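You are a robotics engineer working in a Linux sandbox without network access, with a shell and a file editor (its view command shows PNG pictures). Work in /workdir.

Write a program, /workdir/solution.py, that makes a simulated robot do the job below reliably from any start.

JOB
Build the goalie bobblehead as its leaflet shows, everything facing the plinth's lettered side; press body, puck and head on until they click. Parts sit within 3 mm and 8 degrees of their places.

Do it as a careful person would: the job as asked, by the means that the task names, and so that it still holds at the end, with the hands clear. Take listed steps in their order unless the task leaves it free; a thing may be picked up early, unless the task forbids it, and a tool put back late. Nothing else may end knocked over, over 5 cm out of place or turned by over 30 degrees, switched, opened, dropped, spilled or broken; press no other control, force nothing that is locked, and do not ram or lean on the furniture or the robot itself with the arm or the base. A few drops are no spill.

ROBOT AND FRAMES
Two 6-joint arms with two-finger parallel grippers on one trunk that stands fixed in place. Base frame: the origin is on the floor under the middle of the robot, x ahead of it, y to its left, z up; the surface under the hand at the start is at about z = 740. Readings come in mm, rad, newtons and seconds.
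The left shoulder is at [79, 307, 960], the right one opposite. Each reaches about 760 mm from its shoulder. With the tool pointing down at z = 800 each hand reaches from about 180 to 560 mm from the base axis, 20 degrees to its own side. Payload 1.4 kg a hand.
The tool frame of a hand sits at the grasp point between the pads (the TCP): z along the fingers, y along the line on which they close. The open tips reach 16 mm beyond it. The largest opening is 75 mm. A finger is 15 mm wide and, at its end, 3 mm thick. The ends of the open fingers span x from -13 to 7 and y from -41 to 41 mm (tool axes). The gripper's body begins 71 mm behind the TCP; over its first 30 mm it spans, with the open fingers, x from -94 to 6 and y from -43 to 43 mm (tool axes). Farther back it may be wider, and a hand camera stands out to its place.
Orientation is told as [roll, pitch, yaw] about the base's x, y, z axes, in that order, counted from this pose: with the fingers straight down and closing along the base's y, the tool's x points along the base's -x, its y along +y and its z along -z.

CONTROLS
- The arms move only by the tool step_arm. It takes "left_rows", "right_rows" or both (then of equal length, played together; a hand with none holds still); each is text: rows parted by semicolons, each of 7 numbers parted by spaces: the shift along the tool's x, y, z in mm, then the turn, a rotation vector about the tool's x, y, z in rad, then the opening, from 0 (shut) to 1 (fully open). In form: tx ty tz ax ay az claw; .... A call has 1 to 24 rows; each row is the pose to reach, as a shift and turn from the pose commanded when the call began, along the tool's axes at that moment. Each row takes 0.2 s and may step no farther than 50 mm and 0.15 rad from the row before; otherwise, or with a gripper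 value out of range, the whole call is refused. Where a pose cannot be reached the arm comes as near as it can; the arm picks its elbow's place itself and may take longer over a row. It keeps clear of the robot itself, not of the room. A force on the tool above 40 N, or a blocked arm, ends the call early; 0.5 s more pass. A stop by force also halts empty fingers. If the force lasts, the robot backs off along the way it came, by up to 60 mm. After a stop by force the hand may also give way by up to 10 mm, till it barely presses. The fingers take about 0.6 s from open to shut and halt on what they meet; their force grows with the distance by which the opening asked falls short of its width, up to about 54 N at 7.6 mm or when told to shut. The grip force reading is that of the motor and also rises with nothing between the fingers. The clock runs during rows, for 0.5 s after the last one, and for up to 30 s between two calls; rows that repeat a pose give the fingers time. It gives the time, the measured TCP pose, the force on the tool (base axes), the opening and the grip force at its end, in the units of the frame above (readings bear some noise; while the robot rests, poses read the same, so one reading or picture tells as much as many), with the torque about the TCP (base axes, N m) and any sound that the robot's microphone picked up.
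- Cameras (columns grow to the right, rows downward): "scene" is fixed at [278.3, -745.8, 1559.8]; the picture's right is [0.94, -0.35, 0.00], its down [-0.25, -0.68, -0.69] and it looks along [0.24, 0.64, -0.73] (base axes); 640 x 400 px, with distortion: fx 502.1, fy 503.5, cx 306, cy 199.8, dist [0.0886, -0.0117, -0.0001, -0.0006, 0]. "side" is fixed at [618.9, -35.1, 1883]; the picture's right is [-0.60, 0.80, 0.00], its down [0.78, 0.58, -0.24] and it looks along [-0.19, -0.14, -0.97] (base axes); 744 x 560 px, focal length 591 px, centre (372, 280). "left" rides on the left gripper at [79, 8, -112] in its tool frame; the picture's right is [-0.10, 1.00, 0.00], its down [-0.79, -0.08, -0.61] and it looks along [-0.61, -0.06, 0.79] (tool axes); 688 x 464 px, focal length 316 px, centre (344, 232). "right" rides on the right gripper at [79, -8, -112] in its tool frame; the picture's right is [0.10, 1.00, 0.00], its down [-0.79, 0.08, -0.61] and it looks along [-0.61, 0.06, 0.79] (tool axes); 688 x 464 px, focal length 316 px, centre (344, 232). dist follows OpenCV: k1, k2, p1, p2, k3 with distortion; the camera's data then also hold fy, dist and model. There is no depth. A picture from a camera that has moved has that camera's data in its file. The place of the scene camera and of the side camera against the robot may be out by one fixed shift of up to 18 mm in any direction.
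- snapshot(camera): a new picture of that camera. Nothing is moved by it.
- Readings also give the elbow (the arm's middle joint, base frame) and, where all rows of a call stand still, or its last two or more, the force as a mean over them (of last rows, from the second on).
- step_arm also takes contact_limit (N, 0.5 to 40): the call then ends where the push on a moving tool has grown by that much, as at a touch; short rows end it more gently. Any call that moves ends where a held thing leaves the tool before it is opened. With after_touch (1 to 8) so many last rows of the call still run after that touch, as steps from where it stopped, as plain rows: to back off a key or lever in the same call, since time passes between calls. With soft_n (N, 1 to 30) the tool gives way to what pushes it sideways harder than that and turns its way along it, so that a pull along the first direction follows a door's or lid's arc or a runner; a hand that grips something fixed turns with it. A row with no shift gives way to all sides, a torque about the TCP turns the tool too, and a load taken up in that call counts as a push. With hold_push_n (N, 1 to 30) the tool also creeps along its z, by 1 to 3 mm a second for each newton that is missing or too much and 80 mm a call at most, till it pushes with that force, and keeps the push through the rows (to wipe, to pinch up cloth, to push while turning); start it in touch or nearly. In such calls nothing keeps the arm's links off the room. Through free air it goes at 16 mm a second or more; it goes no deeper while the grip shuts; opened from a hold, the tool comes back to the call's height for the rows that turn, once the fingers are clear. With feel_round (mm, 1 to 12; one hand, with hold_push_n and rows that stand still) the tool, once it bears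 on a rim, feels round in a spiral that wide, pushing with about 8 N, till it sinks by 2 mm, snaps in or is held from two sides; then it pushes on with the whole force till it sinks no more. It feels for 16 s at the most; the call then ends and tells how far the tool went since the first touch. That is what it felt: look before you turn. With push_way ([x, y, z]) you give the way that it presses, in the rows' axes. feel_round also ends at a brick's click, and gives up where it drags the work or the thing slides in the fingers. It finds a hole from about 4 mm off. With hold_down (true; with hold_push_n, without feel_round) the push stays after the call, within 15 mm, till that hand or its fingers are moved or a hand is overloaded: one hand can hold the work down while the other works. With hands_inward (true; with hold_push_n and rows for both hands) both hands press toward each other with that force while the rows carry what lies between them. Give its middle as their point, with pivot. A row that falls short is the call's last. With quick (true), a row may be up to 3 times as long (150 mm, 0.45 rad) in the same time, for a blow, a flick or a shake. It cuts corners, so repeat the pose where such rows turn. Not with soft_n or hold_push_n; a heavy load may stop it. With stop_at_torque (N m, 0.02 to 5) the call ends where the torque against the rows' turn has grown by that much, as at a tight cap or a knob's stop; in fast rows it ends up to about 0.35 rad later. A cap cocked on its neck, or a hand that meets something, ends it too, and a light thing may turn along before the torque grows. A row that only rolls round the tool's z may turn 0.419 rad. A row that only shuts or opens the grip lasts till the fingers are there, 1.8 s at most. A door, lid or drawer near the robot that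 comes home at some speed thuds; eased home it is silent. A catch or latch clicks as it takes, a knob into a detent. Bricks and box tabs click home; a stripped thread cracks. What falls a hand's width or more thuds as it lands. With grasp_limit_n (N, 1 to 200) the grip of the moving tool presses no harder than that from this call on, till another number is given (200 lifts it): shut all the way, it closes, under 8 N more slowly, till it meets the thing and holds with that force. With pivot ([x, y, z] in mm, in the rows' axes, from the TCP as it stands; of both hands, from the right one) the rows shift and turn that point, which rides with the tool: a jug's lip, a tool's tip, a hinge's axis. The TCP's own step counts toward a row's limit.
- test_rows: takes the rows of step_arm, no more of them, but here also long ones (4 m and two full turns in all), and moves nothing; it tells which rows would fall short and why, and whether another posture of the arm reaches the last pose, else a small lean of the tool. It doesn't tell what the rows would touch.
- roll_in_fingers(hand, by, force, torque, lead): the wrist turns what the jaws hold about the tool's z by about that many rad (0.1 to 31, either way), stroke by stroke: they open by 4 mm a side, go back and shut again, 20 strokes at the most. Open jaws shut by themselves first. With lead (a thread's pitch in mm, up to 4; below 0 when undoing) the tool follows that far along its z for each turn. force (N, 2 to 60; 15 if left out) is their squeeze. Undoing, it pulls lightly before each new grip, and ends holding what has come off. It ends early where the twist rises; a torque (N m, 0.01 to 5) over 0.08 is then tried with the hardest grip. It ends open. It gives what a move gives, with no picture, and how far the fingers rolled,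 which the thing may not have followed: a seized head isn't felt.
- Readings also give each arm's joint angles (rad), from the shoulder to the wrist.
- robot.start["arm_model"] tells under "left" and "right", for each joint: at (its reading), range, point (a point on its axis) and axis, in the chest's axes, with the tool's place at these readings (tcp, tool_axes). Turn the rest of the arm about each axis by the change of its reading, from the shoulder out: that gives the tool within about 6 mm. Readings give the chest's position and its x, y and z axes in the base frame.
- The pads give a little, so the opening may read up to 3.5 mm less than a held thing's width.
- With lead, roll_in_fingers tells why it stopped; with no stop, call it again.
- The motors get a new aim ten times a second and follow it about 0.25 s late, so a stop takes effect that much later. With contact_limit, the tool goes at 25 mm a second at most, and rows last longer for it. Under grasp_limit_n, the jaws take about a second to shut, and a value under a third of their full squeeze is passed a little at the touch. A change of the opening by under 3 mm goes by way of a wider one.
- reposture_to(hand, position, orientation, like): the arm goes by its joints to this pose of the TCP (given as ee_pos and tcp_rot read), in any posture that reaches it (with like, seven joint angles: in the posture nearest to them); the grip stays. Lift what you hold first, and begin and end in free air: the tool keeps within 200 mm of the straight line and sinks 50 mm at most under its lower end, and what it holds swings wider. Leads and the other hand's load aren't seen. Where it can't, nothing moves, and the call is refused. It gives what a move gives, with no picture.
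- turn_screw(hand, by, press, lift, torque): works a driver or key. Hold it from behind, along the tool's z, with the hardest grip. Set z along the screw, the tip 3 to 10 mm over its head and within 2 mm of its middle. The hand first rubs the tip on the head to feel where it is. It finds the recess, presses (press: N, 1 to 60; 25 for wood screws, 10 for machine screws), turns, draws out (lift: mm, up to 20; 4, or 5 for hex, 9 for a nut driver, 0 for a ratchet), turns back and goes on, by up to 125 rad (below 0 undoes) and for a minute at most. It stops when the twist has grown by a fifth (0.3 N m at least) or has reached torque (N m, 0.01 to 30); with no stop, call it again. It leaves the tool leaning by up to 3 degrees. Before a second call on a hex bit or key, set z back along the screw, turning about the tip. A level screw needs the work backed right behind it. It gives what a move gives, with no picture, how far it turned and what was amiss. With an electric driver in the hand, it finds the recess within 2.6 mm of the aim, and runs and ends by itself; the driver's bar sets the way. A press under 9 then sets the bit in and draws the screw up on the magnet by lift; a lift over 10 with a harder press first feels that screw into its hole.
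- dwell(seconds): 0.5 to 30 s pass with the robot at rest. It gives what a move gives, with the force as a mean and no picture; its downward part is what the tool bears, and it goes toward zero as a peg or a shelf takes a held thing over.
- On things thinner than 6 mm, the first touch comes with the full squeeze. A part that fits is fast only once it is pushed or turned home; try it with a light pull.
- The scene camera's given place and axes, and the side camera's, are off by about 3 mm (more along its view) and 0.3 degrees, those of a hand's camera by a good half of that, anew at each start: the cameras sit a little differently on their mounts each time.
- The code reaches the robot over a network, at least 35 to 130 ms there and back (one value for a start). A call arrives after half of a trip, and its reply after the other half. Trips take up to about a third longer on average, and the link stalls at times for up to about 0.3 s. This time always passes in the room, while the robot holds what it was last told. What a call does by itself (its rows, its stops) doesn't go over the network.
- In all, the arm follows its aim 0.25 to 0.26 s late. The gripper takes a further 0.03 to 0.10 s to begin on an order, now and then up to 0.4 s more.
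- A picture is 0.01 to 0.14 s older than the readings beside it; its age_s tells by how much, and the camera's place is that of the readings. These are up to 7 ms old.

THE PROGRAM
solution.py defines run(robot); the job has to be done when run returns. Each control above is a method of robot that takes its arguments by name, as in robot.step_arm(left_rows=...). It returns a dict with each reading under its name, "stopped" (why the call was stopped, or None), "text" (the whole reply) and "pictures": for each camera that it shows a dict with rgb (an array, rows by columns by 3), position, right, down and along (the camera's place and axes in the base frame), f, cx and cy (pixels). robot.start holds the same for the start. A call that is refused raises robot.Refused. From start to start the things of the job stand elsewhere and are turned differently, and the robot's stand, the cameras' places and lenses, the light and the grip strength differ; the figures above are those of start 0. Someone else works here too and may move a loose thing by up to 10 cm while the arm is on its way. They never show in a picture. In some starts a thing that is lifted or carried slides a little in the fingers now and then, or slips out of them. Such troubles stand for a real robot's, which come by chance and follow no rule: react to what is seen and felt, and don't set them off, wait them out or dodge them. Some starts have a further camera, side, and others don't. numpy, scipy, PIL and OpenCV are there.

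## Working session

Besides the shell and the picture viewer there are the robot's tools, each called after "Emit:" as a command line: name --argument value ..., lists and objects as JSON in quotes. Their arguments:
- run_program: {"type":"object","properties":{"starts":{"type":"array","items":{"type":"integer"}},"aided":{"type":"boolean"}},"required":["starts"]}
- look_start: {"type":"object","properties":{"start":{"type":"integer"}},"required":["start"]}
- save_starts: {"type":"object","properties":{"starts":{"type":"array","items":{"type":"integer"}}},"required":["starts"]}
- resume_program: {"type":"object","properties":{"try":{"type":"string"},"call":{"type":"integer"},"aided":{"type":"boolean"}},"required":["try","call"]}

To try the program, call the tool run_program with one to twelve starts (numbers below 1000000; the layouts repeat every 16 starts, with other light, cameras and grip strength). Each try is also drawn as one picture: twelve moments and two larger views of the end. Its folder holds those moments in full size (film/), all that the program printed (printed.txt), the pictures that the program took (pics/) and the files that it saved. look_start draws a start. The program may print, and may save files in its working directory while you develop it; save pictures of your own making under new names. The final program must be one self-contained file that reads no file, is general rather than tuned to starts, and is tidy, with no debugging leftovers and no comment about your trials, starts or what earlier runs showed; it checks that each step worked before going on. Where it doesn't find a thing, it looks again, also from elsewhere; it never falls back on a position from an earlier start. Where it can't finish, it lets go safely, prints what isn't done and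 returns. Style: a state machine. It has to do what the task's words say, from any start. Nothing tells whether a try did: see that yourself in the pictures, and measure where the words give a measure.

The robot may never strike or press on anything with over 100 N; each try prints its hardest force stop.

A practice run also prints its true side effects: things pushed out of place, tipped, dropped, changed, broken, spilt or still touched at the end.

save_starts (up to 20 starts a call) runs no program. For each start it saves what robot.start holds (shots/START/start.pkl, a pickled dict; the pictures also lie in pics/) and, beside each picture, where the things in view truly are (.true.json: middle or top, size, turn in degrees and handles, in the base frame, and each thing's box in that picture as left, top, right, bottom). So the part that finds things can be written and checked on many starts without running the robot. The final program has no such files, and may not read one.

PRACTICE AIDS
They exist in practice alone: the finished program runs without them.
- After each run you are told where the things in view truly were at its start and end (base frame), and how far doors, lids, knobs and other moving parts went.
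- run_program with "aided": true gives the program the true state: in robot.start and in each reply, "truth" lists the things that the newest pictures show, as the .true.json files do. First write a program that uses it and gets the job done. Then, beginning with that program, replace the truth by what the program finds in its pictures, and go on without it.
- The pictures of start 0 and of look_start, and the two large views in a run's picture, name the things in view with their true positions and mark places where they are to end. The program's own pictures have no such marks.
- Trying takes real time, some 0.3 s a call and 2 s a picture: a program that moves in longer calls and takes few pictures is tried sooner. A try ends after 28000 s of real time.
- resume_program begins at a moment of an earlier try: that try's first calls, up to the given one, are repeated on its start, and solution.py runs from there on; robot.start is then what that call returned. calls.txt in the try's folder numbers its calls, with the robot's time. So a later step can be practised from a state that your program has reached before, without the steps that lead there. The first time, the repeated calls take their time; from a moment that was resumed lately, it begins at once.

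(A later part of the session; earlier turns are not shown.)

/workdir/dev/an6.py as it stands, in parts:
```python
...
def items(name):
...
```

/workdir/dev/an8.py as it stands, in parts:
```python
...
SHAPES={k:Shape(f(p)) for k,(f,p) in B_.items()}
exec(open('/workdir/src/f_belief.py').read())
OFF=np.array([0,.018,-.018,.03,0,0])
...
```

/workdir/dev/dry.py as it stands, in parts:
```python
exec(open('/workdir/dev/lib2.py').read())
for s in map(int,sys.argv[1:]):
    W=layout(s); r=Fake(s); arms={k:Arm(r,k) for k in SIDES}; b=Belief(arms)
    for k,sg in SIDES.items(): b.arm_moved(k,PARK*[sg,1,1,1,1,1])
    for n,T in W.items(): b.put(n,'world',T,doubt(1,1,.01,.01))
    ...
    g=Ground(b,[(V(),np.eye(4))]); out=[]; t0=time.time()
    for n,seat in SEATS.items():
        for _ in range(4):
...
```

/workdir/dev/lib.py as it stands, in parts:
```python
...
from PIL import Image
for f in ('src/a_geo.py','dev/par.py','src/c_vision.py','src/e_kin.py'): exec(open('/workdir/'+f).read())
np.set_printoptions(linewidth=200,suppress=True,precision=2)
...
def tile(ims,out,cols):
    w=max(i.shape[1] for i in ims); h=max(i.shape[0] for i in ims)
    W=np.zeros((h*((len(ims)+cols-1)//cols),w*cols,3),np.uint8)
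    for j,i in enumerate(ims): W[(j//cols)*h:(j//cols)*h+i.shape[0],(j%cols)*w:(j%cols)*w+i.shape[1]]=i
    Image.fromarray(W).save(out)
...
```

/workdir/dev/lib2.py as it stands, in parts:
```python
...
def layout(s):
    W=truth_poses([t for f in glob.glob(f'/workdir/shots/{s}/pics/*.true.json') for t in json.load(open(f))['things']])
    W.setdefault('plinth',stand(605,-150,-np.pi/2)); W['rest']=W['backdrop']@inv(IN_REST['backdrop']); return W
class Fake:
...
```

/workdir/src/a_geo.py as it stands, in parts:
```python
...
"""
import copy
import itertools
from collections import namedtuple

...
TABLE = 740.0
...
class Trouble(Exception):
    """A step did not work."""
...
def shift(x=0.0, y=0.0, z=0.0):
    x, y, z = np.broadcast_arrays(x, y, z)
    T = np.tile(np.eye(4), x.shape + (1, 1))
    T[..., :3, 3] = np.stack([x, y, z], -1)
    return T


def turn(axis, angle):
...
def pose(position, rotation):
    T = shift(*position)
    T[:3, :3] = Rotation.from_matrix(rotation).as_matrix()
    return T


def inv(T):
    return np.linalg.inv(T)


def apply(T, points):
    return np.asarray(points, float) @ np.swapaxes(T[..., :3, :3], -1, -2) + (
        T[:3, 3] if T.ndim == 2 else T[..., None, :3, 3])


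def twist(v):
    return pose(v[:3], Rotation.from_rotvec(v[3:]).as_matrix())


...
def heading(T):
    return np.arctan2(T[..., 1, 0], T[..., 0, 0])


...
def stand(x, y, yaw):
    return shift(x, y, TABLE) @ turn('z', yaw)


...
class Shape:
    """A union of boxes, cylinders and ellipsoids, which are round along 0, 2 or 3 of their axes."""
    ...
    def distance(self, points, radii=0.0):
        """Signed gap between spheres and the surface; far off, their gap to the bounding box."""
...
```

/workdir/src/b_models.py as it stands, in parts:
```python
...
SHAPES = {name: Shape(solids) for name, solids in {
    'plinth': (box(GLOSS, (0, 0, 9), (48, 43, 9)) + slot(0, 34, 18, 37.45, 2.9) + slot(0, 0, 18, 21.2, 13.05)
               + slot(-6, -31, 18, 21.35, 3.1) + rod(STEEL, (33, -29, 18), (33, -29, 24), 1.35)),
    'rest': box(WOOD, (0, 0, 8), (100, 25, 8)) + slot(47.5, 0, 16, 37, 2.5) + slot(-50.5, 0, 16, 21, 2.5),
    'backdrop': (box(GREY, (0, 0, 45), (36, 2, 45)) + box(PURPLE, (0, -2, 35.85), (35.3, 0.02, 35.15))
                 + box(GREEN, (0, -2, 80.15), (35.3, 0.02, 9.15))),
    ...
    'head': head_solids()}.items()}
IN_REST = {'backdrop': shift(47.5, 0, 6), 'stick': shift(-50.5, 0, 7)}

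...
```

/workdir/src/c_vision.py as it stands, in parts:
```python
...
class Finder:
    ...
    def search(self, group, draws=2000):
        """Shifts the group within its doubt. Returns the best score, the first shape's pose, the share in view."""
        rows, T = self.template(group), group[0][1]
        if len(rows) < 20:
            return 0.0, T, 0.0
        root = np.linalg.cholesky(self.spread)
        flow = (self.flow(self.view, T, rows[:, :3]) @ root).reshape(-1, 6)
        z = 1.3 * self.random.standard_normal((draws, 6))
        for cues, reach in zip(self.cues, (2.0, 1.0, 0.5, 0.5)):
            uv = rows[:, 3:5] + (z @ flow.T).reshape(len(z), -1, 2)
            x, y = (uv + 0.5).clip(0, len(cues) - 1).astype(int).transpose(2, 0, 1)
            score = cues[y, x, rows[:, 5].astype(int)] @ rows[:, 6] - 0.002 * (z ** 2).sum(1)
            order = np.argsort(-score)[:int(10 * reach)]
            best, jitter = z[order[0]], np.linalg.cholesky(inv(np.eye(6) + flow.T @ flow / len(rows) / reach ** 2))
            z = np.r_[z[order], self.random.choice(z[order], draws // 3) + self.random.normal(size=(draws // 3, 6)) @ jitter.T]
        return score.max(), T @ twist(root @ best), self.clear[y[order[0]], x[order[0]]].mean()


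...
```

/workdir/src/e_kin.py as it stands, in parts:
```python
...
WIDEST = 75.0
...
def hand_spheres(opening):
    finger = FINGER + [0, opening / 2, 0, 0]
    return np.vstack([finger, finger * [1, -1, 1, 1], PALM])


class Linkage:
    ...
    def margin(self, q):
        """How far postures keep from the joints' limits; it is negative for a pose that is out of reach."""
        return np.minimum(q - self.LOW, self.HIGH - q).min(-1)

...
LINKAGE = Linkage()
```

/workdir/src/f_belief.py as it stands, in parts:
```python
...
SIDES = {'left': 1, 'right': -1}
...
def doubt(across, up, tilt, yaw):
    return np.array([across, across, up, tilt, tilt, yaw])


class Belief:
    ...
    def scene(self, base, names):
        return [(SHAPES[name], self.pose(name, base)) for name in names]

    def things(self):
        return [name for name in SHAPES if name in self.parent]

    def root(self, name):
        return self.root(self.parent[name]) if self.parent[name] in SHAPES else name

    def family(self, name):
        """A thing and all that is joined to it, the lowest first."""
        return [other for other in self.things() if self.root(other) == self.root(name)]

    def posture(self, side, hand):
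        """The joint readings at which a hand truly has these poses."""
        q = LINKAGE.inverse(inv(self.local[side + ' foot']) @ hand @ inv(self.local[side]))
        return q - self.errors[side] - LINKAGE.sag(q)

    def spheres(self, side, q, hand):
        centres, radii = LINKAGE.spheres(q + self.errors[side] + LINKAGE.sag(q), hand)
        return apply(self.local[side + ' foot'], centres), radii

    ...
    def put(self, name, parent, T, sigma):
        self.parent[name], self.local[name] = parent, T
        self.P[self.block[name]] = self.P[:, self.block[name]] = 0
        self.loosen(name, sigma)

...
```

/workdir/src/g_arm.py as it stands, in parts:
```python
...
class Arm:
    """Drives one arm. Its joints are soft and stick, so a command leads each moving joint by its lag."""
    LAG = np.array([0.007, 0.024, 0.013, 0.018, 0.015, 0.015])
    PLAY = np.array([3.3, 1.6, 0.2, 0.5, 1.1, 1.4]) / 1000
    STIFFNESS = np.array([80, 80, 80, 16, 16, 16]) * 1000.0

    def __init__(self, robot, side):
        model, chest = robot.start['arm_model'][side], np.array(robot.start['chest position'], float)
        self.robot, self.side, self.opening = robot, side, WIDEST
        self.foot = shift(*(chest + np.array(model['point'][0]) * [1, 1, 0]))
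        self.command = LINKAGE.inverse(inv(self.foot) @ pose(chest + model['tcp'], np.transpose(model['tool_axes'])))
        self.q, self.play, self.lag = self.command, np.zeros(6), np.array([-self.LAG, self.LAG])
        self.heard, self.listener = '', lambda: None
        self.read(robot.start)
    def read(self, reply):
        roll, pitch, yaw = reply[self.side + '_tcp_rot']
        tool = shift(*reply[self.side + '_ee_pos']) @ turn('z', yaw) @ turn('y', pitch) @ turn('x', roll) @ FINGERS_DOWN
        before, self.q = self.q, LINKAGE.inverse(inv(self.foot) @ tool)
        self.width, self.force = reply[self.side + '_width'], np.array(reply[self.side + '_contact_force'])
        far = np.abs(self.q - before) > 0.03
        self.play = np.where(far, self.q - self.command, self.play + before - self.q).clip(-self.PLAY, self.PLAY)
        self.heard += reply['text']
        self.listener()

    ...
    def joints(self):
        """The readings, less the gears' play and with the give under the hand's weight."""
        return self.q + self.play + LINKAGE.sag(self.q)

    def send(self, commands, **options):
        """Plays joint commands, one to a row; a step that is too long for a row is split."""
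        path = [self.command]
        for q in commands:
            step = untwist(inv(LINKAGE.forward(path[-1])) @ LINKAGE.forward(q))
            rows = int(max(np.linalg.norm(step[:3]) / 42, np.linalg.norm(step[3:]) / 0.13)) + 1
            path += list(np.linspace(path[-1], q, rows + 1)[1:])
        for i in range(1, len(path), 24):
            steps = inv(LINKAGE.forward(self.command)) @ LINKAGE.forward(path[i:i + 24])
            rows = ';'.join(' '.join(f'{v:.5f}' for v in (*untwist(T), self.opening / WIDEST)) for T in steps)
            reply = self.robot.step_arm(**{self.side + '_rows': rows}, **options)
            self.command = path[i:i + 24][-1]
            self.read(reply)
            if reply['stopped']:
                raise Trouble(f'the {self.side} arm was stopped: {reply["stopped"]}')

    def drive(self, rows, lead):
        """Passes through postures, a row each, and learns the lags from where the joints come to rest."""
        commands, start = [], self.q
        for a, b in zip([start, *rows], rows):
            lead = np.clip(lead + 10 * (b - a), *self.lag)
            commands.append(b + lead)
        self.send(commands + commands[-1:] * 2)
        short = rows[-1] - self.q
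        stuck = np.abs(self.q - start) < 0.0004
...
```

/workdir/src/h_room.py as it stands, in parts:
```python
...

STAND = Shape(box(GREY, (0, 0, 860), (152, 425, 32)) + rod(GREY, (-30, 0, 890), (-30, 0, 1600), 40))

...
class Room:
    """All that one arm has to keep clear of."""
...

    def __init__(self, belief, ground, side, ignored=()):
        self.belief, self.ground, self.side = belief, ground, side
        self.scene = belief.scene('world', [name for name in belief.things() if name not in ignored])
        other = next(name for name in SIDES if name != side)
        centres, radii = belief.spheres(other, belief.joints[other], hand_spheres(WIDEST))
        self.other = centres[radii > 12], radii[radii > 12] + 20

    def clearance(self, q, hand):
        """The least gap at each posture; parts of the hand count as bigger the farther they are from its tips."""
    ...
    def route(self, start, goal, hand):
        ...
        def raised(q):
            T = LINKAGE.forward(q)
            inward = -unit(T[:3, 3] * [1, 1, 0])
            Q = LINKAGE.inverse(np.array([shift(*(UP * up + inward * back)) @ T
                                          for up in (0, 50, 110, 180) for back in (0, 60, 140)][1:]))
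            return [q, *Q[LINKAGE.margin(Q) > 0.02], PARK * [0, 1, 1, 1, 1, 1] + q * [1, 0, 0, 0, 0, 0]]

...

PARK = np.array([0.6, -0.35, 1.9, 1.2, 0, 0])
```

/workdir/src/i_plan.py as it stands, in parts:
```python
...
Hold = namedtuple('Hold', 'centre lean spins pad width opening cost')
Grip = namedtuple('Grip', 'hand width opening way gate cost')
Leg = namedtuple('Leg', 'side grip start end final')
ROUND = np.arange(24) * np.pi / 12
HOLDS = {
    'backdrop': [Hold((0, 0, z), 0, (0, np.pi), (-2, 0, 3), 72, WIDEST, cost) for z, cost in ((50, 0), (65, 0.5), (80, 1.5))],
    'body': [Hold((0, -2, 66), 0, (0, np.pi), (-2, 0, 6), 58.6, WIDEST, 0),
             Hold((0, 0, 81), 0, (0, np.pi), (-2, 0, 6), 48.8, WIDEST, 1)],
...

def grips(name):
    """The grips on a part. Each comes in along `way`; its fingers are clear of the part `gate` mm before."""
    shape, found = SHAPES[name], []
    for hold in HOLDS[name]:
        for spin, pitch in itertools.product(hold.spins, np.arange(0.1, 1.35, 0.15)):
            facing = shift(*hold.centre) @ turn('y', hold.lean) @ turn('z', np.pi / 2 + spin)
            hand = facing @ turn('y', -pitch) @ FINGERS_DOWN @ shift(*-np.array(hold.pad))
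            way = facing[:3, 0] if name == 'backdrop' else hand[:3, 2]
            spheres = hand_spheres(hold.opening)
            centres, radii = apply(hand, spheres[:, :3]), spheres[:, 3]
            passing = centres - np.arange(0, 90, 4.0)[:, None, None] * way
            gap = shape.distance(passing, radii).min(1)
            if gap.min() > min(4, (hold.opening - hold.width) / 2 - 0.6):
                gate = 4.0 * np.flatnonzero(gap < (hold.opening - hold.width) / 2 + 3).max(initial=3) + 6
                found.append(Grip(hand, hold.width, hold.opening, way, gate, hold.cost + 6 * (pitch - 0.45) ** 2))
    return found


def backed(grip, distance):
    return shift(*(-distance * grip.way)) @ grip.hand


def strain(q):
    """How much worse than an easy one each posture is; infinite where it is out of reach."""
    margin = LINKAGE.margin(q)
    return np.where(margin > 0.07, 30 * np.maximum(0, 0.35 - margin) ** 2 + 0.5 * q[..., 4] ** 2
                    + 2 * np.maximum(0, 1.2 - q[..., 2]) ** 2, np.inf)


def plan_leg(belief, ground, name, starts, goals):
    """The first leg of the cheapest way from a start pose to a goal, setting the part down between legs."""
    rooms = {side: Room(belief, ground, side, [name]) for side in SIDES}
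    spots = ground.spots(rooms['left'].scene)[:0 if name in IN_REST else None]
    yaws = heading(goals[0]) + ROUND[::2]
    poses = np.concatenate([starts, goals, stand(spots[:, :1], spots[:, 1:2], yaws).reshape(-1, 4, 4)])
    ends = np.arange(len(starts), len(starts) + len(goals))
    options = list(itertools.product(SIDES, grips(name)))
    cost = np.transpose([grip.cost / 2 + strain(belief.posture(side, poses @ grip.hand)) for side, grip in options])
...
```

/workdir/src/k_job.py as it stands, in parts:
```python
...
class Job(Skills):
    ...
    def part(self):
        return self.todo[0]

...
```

View /tmp/a.png

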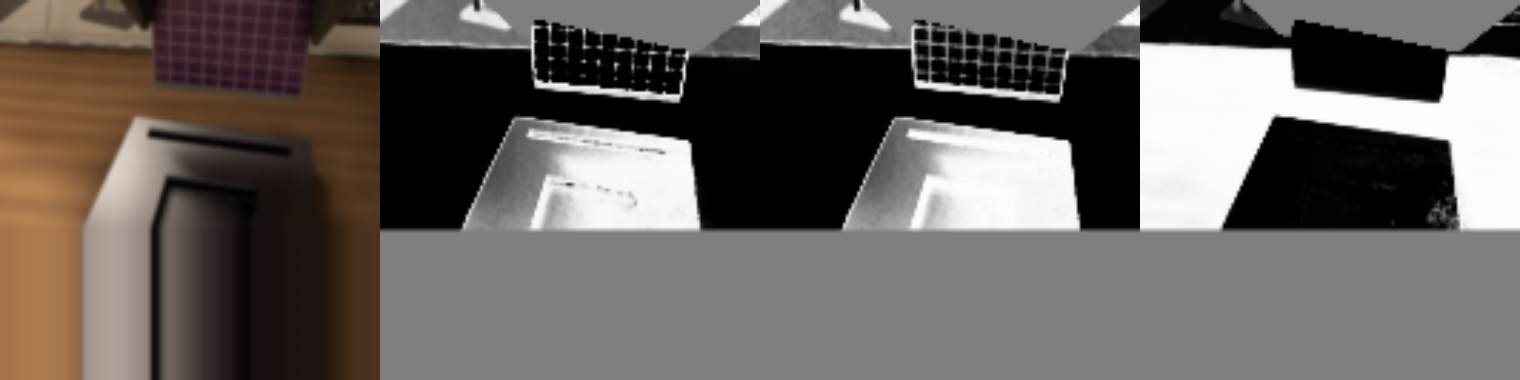

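```bash
cd /workdir; python3 - <<'E'
s=open('src/b_models.py').read()
i=s.index("IN_REST =")
s=s[:i]+'''
# A seat: what a part goes on, where it ends, how far it slides in, and whether it clicks.
Seat = namedtuple('Seat', 'base pose depth clicks')
IN_REST = {'backdrop': Seat('rest', shift(47.5, 0, 6), 10, False),
           'stick': Seat('rest', shift(-50.5, 0, 7), 9, False)}
SEATS = {'backdrop': Seat('plinth', shift(0, 34, 6), 12, False),    # in the leaflet's order
         'body': Seat('plinth', shift(0, 0, 11), 7, True),
         'stick': Seat('plinth', shift(-6, -31, 9), 9, False),
         'puck': Seat('plinth', shift(33, -29, 18), 6, True),
         'head': Seat('body', shift(0, 0, 126), 10, True)}
'''
open('src/b_models.py','w').write(s)

s=open('src/c_vision.py').read()
s=s.replace('''"""Shifts the group within its doubt. Returns the best score, the first shape's pose, the share in view."""''','''"""Shifts the group within its doubt. Returns the best score and the first shape's pose there."""''')
s=s.replace("return 0.0, T, 0.0","return 0.0, T")
s=s.replace("""            score = cues[y, x, rows[:, 5].astype(int)] @ rows[:, 6] - 0.002 * (z ** 2).sum(1)
""","""            share = self.clear[y, x] @ np.abs(rows[:, 6])
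            score = cues[y, x, rows[:, 5].astype(int)] @ rows[:, 6] * 1.1 / (share + 0.1) - 0.003 * (z ** 2).sum(1)
""")
s=s.replace("return score.max(), T @ twist(root @ best), self.clear[y[order[0]], x[order[0]]].mean()","return score.max(), T @ twist(root @ best)")
open('src/c_vision.py','w').write(s)

s=open('src/f_belief.py').read()
s=s.replace('''        """A thing and all that is joined to it, the lowest first."""
        return [other for other in self.things() if self.root(other) == self.root(name)]
''','''        """A thing and all that sits on it."""
        return [name] + [member for other in self.things() if self.parent[other] == name for member in self.family(other)]
''')
open('src/f_belief.py','w').write(s)

s=open('src/g_arm.py').read()
s=s.replace("    STIFFNESS = np.array([80, 80, 80, 16, 16, 16]) * 1000.0\n","    YIELD = np.array([13, 13.2, 13.3, 72, 82, 62]) / 1e6    # rad for each N mm\n")
s=s.replace("""            if reply['stopped']:
                raise Trouble(f'the {self.side} arm was stopped: {reply["stopped"]}')
""","""            if reply['stopped']:
                self.regain()
                raise Trouble(f'the {self.side} arm was stopped: {reply["stopped"]}')

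    def regain(self):
        \"\"\"After a stop the commanded pose is unknown; this sets it to where the arm stands.\"\"\"
        self.command = self.q
        position, orientation = (self.reply[self.side + key] for key in ('_ee_pos', '_tcp_rot'))
        with contextlib.suppress(self.robot.Refused):
            self.read(self.robot.reposture_to(hand=self.side, position=position, orientation=orientation))
""")
s=s.replace("self.width, self.force = reply[self.side + '_width'], np.array(reply[self.side + '_contact_force'])","self.reply, self.width = reply, reply[self.side + '_width']")
open('src/g_arm.py','w').write(s)
s=open('src/a_geo.py').read()
s=s.replace("import copy\n","import contextlib\nimport copy\n")
open('src/a_geo.py','w').write(s)

s=open('src/h_room.py').read()
s=s.replace("\n\nPARK = np.array([0.6, -0.35, 1.9, 1.2, 0, 0])\n","")
s=s.replace("STAND = Shape(","PARK = {side: np.array([0.6 * sign, -0.35, 1.9, 1.2, 0, 0]) for side, sign in SIDES.items()}\nOTHER = {'left': 'right', 'right': 'left'}\nSTAND = Shape(")
s=s.replace("PARK * [0, 1, 1, 1, 1, 1] + q * [1, 0, 0, 0, 0, 0]","np.r_[q[0], PARK[self.side][1:]]")
s=s.replace("side, ignored=()):","side, ignored=(), parked=False):")
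s=s.replace("""        other = next(name for name in SIDES if name != side)
        centres, radii = belief.spheres(other, belief.joints[other], hand_spheres(WIDEST))
""","""        centres, radii = belief.spheres(OTHER[side], (PARK if parked else belief.joints)[OTHER[side]], hand_spheres(WIDEST))
""")
open('src/h_room.py','w').write(s)

s=open('src/i_plan.py').read()
s=s.replace("Leg = namedtuple('Leg', 'side grip start end final')","Leg = namedtuple('Leg', 'part side grip start seat cost swept')")
s=s.replace("""for z, cost in ((50, 0), (65, 0.5), (80, 1.5))],""","""for z, cost in ((50, 0), (65, 0.5), (80, 1.5))]
    + [Hold((0, 0, 84), 0, (0,), (2, 0, 11), 72, WIDEST, 4)],""")
s=s.replace("np.arange(0.1, 1.35, 0.15)","PITCHES").replace("ROUND = np.arange(24) * np.pi / 12\n","ROUND = np.arange(24) * np.pi / 12\nPITCHES = (0.1, 0.25, 0.4, 0.55, 0.7, 0.85, 1.0, 1.1, 1.2, 1.28, 1.35, 1.42)\n")
s=s.replace("def grips(name):","@functools.lru_cache(None)\ndef grips(name):")
i=s.index("def plan_leg")
s=s[:i]+'''def plan_leg(belief, ground, name, ignored=(), vacate=None):
    """The first leg of the cheapest way to a part's seat; between legs the part stands on the table.

    With `vacate`, spheres that another way sweeps, the first leg ends on the table and clear of them.
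    """
    seat, spins = SEATS[name], turn('z', ROUND if name == 'puck' else ROUND[:1])
    starts, goals = belief.pose(name) @ spins, belief.pose('plinth') @ seat.pose @ spins
    if seat.base != 'plinth':
        goals = goals @ SEATS[seat.base].pose
    rooms = {side: Room(belief, ground, side, [name, *ignored], parked=True) for side in SIDES}
    spots = ground.spots(rooms['left'].scene)[:0 if name in IN_REST else None]
    if vacate is not None:
        low = vacate[vacate[:, 2] - vacate[:, 3] < TABLE + SHAPES[name].high[2] + 25]
        spots = spots[(cdist(spots[:, :2], low[:, :2]) - low[:, 3]).min(1, initial=99) > 55]
    poses = np.concatenate([starts, goals, stand(spots[:, :1], spots[:, 1:2], heading(goals[0]) + ROUND[::2]).reshape(-1, 4, 4)])
    ends = np.arange(len(starts), len(starts) + len(goals))
    options = list(itertools.product(SIDES, grips(name)))
    cost = np.transpose([grip.cost / 2 + strain(belief.posture(side, poses @ grip.hand)) for side, grip in options])
    cost[ends] *= 2
    postures = {}
    for _ in range(2000):
        total, path = cheapest(cost, len(starts), ends, vacate is None)
        if total == np.inf:
            break
        if all(pair in postures for pair in path):
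            (start, k), (end, _) = path[:2]
            swept = [belief.spheres(options[k][0], postures[i, k], hand_spheres(options[k][1].opening)) for i, k in path]
            swept = np.vstack([np.c_[centres.reshape(-1, 3), np.tile(radii, len(centres))] for centres, radii in swept])
            goal = seat._replace(pose=seat.pose @ spins[end - ends[0]]) if end in ends else Seat('world', poses[end], 0, False)
            return Leg(name, *options[k], poses[start], goal, total, swept)
        for i, k in set(path) - set(postures):
            side, grip = options[k]
            hands = [poses[i] @ backed(grip, d) for d in np.linspace(0, grip.gate + 25, 4)]
            q = postures[i, k] = belief.posture(side, np.array(hands + [shift(z=z) @ hands[0] for z in (15, 35)]))
            gap = rooms[side].clearance(q, hand_spheres(grip.opening)).min()
            cost[i, k] += np.inf if gap < 0 or LINKAGE.margin(q).min() < 0.04 else max(0, 14 - gap) ** 2 / 25
    return None


def cheapest(cost, starts, ends, direct):
    """The best chain of up to three legs in a table of costs (poses by grips), as pairs of pose and grip."""
    poses, options = (np.arange(n) for n in cost.shape)
    reached, trail, best = np.where(poses < starts, 0, np.inf), [], (np.inf, [])
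    for legs in range(3):
        origin = (reached[:, None] + cost).argmin(0)
        held = reached[origin] + cost[origin, options] + 12
        if held.min() >= best[0]:
            break
        choice = (held + cost).argmin(1)
        reached = held[choice] + cost[poses, choice]
        trail.append((origin, choice))
        end, path = ends[reached[ends].argmin()], []
        total = reached[end] if legs or direct else np.inf
        for origin, choice in trail[::-1]:
            path = [(origin[choice[end]], choice[end]), (end, choice[end])] + path
            end = path[0][0]
        best = min(best, (total, path))
        reached[:ends[-1] + 1] = np.inf
    return best


def in_the_way(belief, ground, leg, name, movable):
    """The movable part that spoils the way of another, if any, and the room that this way needs."""
    ideal = plan_leg(belief, ground, name, movable) if movable else None
    if not ideal or (leg and leg.cost < ideal.cost + 4):
        return None, None
    gaps = [shape.distance(apply(inv(T), ideal.swept[:, :3]), ideal.swept[:, 3]).min() for shape, T in belief.scene('world', movable)]
    return movable[np.argmin(gaps)], ideal.swept
'''
open('src/i_plan.py','w').write(s)
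s=open('src/a_geo.py').read()
s=s.replace("import itertools\n","import functools\nimport itertools\n")
open('src/a_geo.py','w').write(s)

s=open('dev/dry.py').read()
s=s.replace("PARK*[sg,1,1,1,1,1]","PARK[k]")
i=s.index("    for n,seat in SEATS")
s=s[:i]+'''    todo=list(SEATS)
    for _ in range(14):
        if not todo: break
        n=todo[0]; leg=plan_leg(b,g,n); blk,sw=in_the_way(b,g,leg,n,[m for m in todo[1:] if m in('body','head')])
        if blk: leg=plan_leg(b,g,blk,vacate=sw) or leg
        if not leg: out.append('FAIL '+n); b.put(n,SEATS[n].base,SEATS[n].pose,doubt(1,1,.01,.01)); todo.pop(0); continue
        H=leg.grip.hand; end=b.pose(leg.seat.base)@leg.seat.pose; q=[b.posture(leg.side,T@H) for T in(leg.start,end)]; fin=leg.seat.base!='world'
        out.append('%s:%s z%.0f p%.2f c%.0f'%(leg.part[:4],leg.side[0],H[2,3],np.arccos(-H[2,2]),leg.cost)+('' if fin else '>(%.0f,%.0f)'%tuple(end[:2,3])))
        b.put(leg.part,leg.seat.base,leg.seat.pose,doubt(1,1,.01,.01))
        if fin: todo.pop(0)
    print(s,'%.0fs'%(time.time()-t0),'|'.join(out),flush=True)
'''
open('dev/dry.py','w').write(s)
s=open('dev/lib2.py').read()
s=s.replace("inv(IN_REST['backdrop'])","inv(IN_REST['backdrop'].pose)")
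open('dev/lib2.py','w').write(s)
E
(python3 dev/dry.py 0 2 3 6 > /tmp/d1 2>&1 &  python3 dev/dry.py 15 9 7 13 8 >/tmp/d2 2>&1; wait); cat /tmp/d1 /tmp/d2
```

```text
0 11s back:r z52 p0.55 c13|body:l z70 p0.55 c24>(520,0)|body:r z70 p0.55 c12|stic:r z77 p0.58 c18|puck:l z18 p0.70 c53>(560,0)|puck:r z18 p0.70 c26|head:r z46 p0.40 c25>(400,-80)|head:r z45 p0.70 c13
2 5s head:r z46 p0.40 c24>(400,-80)|back:r z50 p1.00 c15|body:l z86 p0.40 c26>(320,0)|body:l z70 p0.55 c12|stic:r z76 p0.72 c19|puck:l z19 p0.10 c25|head:l z46 p0.40 c12
3 3s back:r z67 p0.25 c13|body:l z81 p1.28 c23|stic:r z77 p0.44 c18|puck:r z18 p0.70 c26|head:r z46 p0.40 c12
6 4s back:r z82 p0.40 c15|body:r z69 p0.70 c25>(480,-80)|body:r z70 p0.55 c12|stic:r z77 p0.58 c18|puck:r z18 p0.70 c26|head:r z45 p0.55 c12
15 5s body:r z70 p0.55 c25>(440,-80)|back:r z88 p1.35 c29|body:l z70 p0.55 c12|stic:r z58 p1.01 c21|puck:l z19 p0.10 c25|head:l z46 p0.40 c12
9 4s back:r z82 p0.40 c16|body:r z70 p0.55 c12|stic:r z77 p0.58 c18|puck:r z18 p0.70 c26|head:r z45 p0.55 c12
7 4s back:r z68 p0.10 c14|body:r z69 p0.70 c25>(320,80)|body:l z70 p0.55 c12|stic:r z77 p0.44 c18|puck:r z18 p0.70 c26|head:r z46 p0.25 c13
13 3s back:r z52 p0.25 c13|body:r z70 p0.55 c12|stic:r z77 p0.58 c18|puck:r z18 p0.70 c26|head:r z46 p0.40 c12
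8 4s back:r z51 p0.70 c13|body:r z70 p0.55 c12|stic:r z77 p0.58 c18|puck:r z18 p0.70 c26|head:l z46 p0.40 c25>(360,0)|head:r z45 p0.70 c13
```

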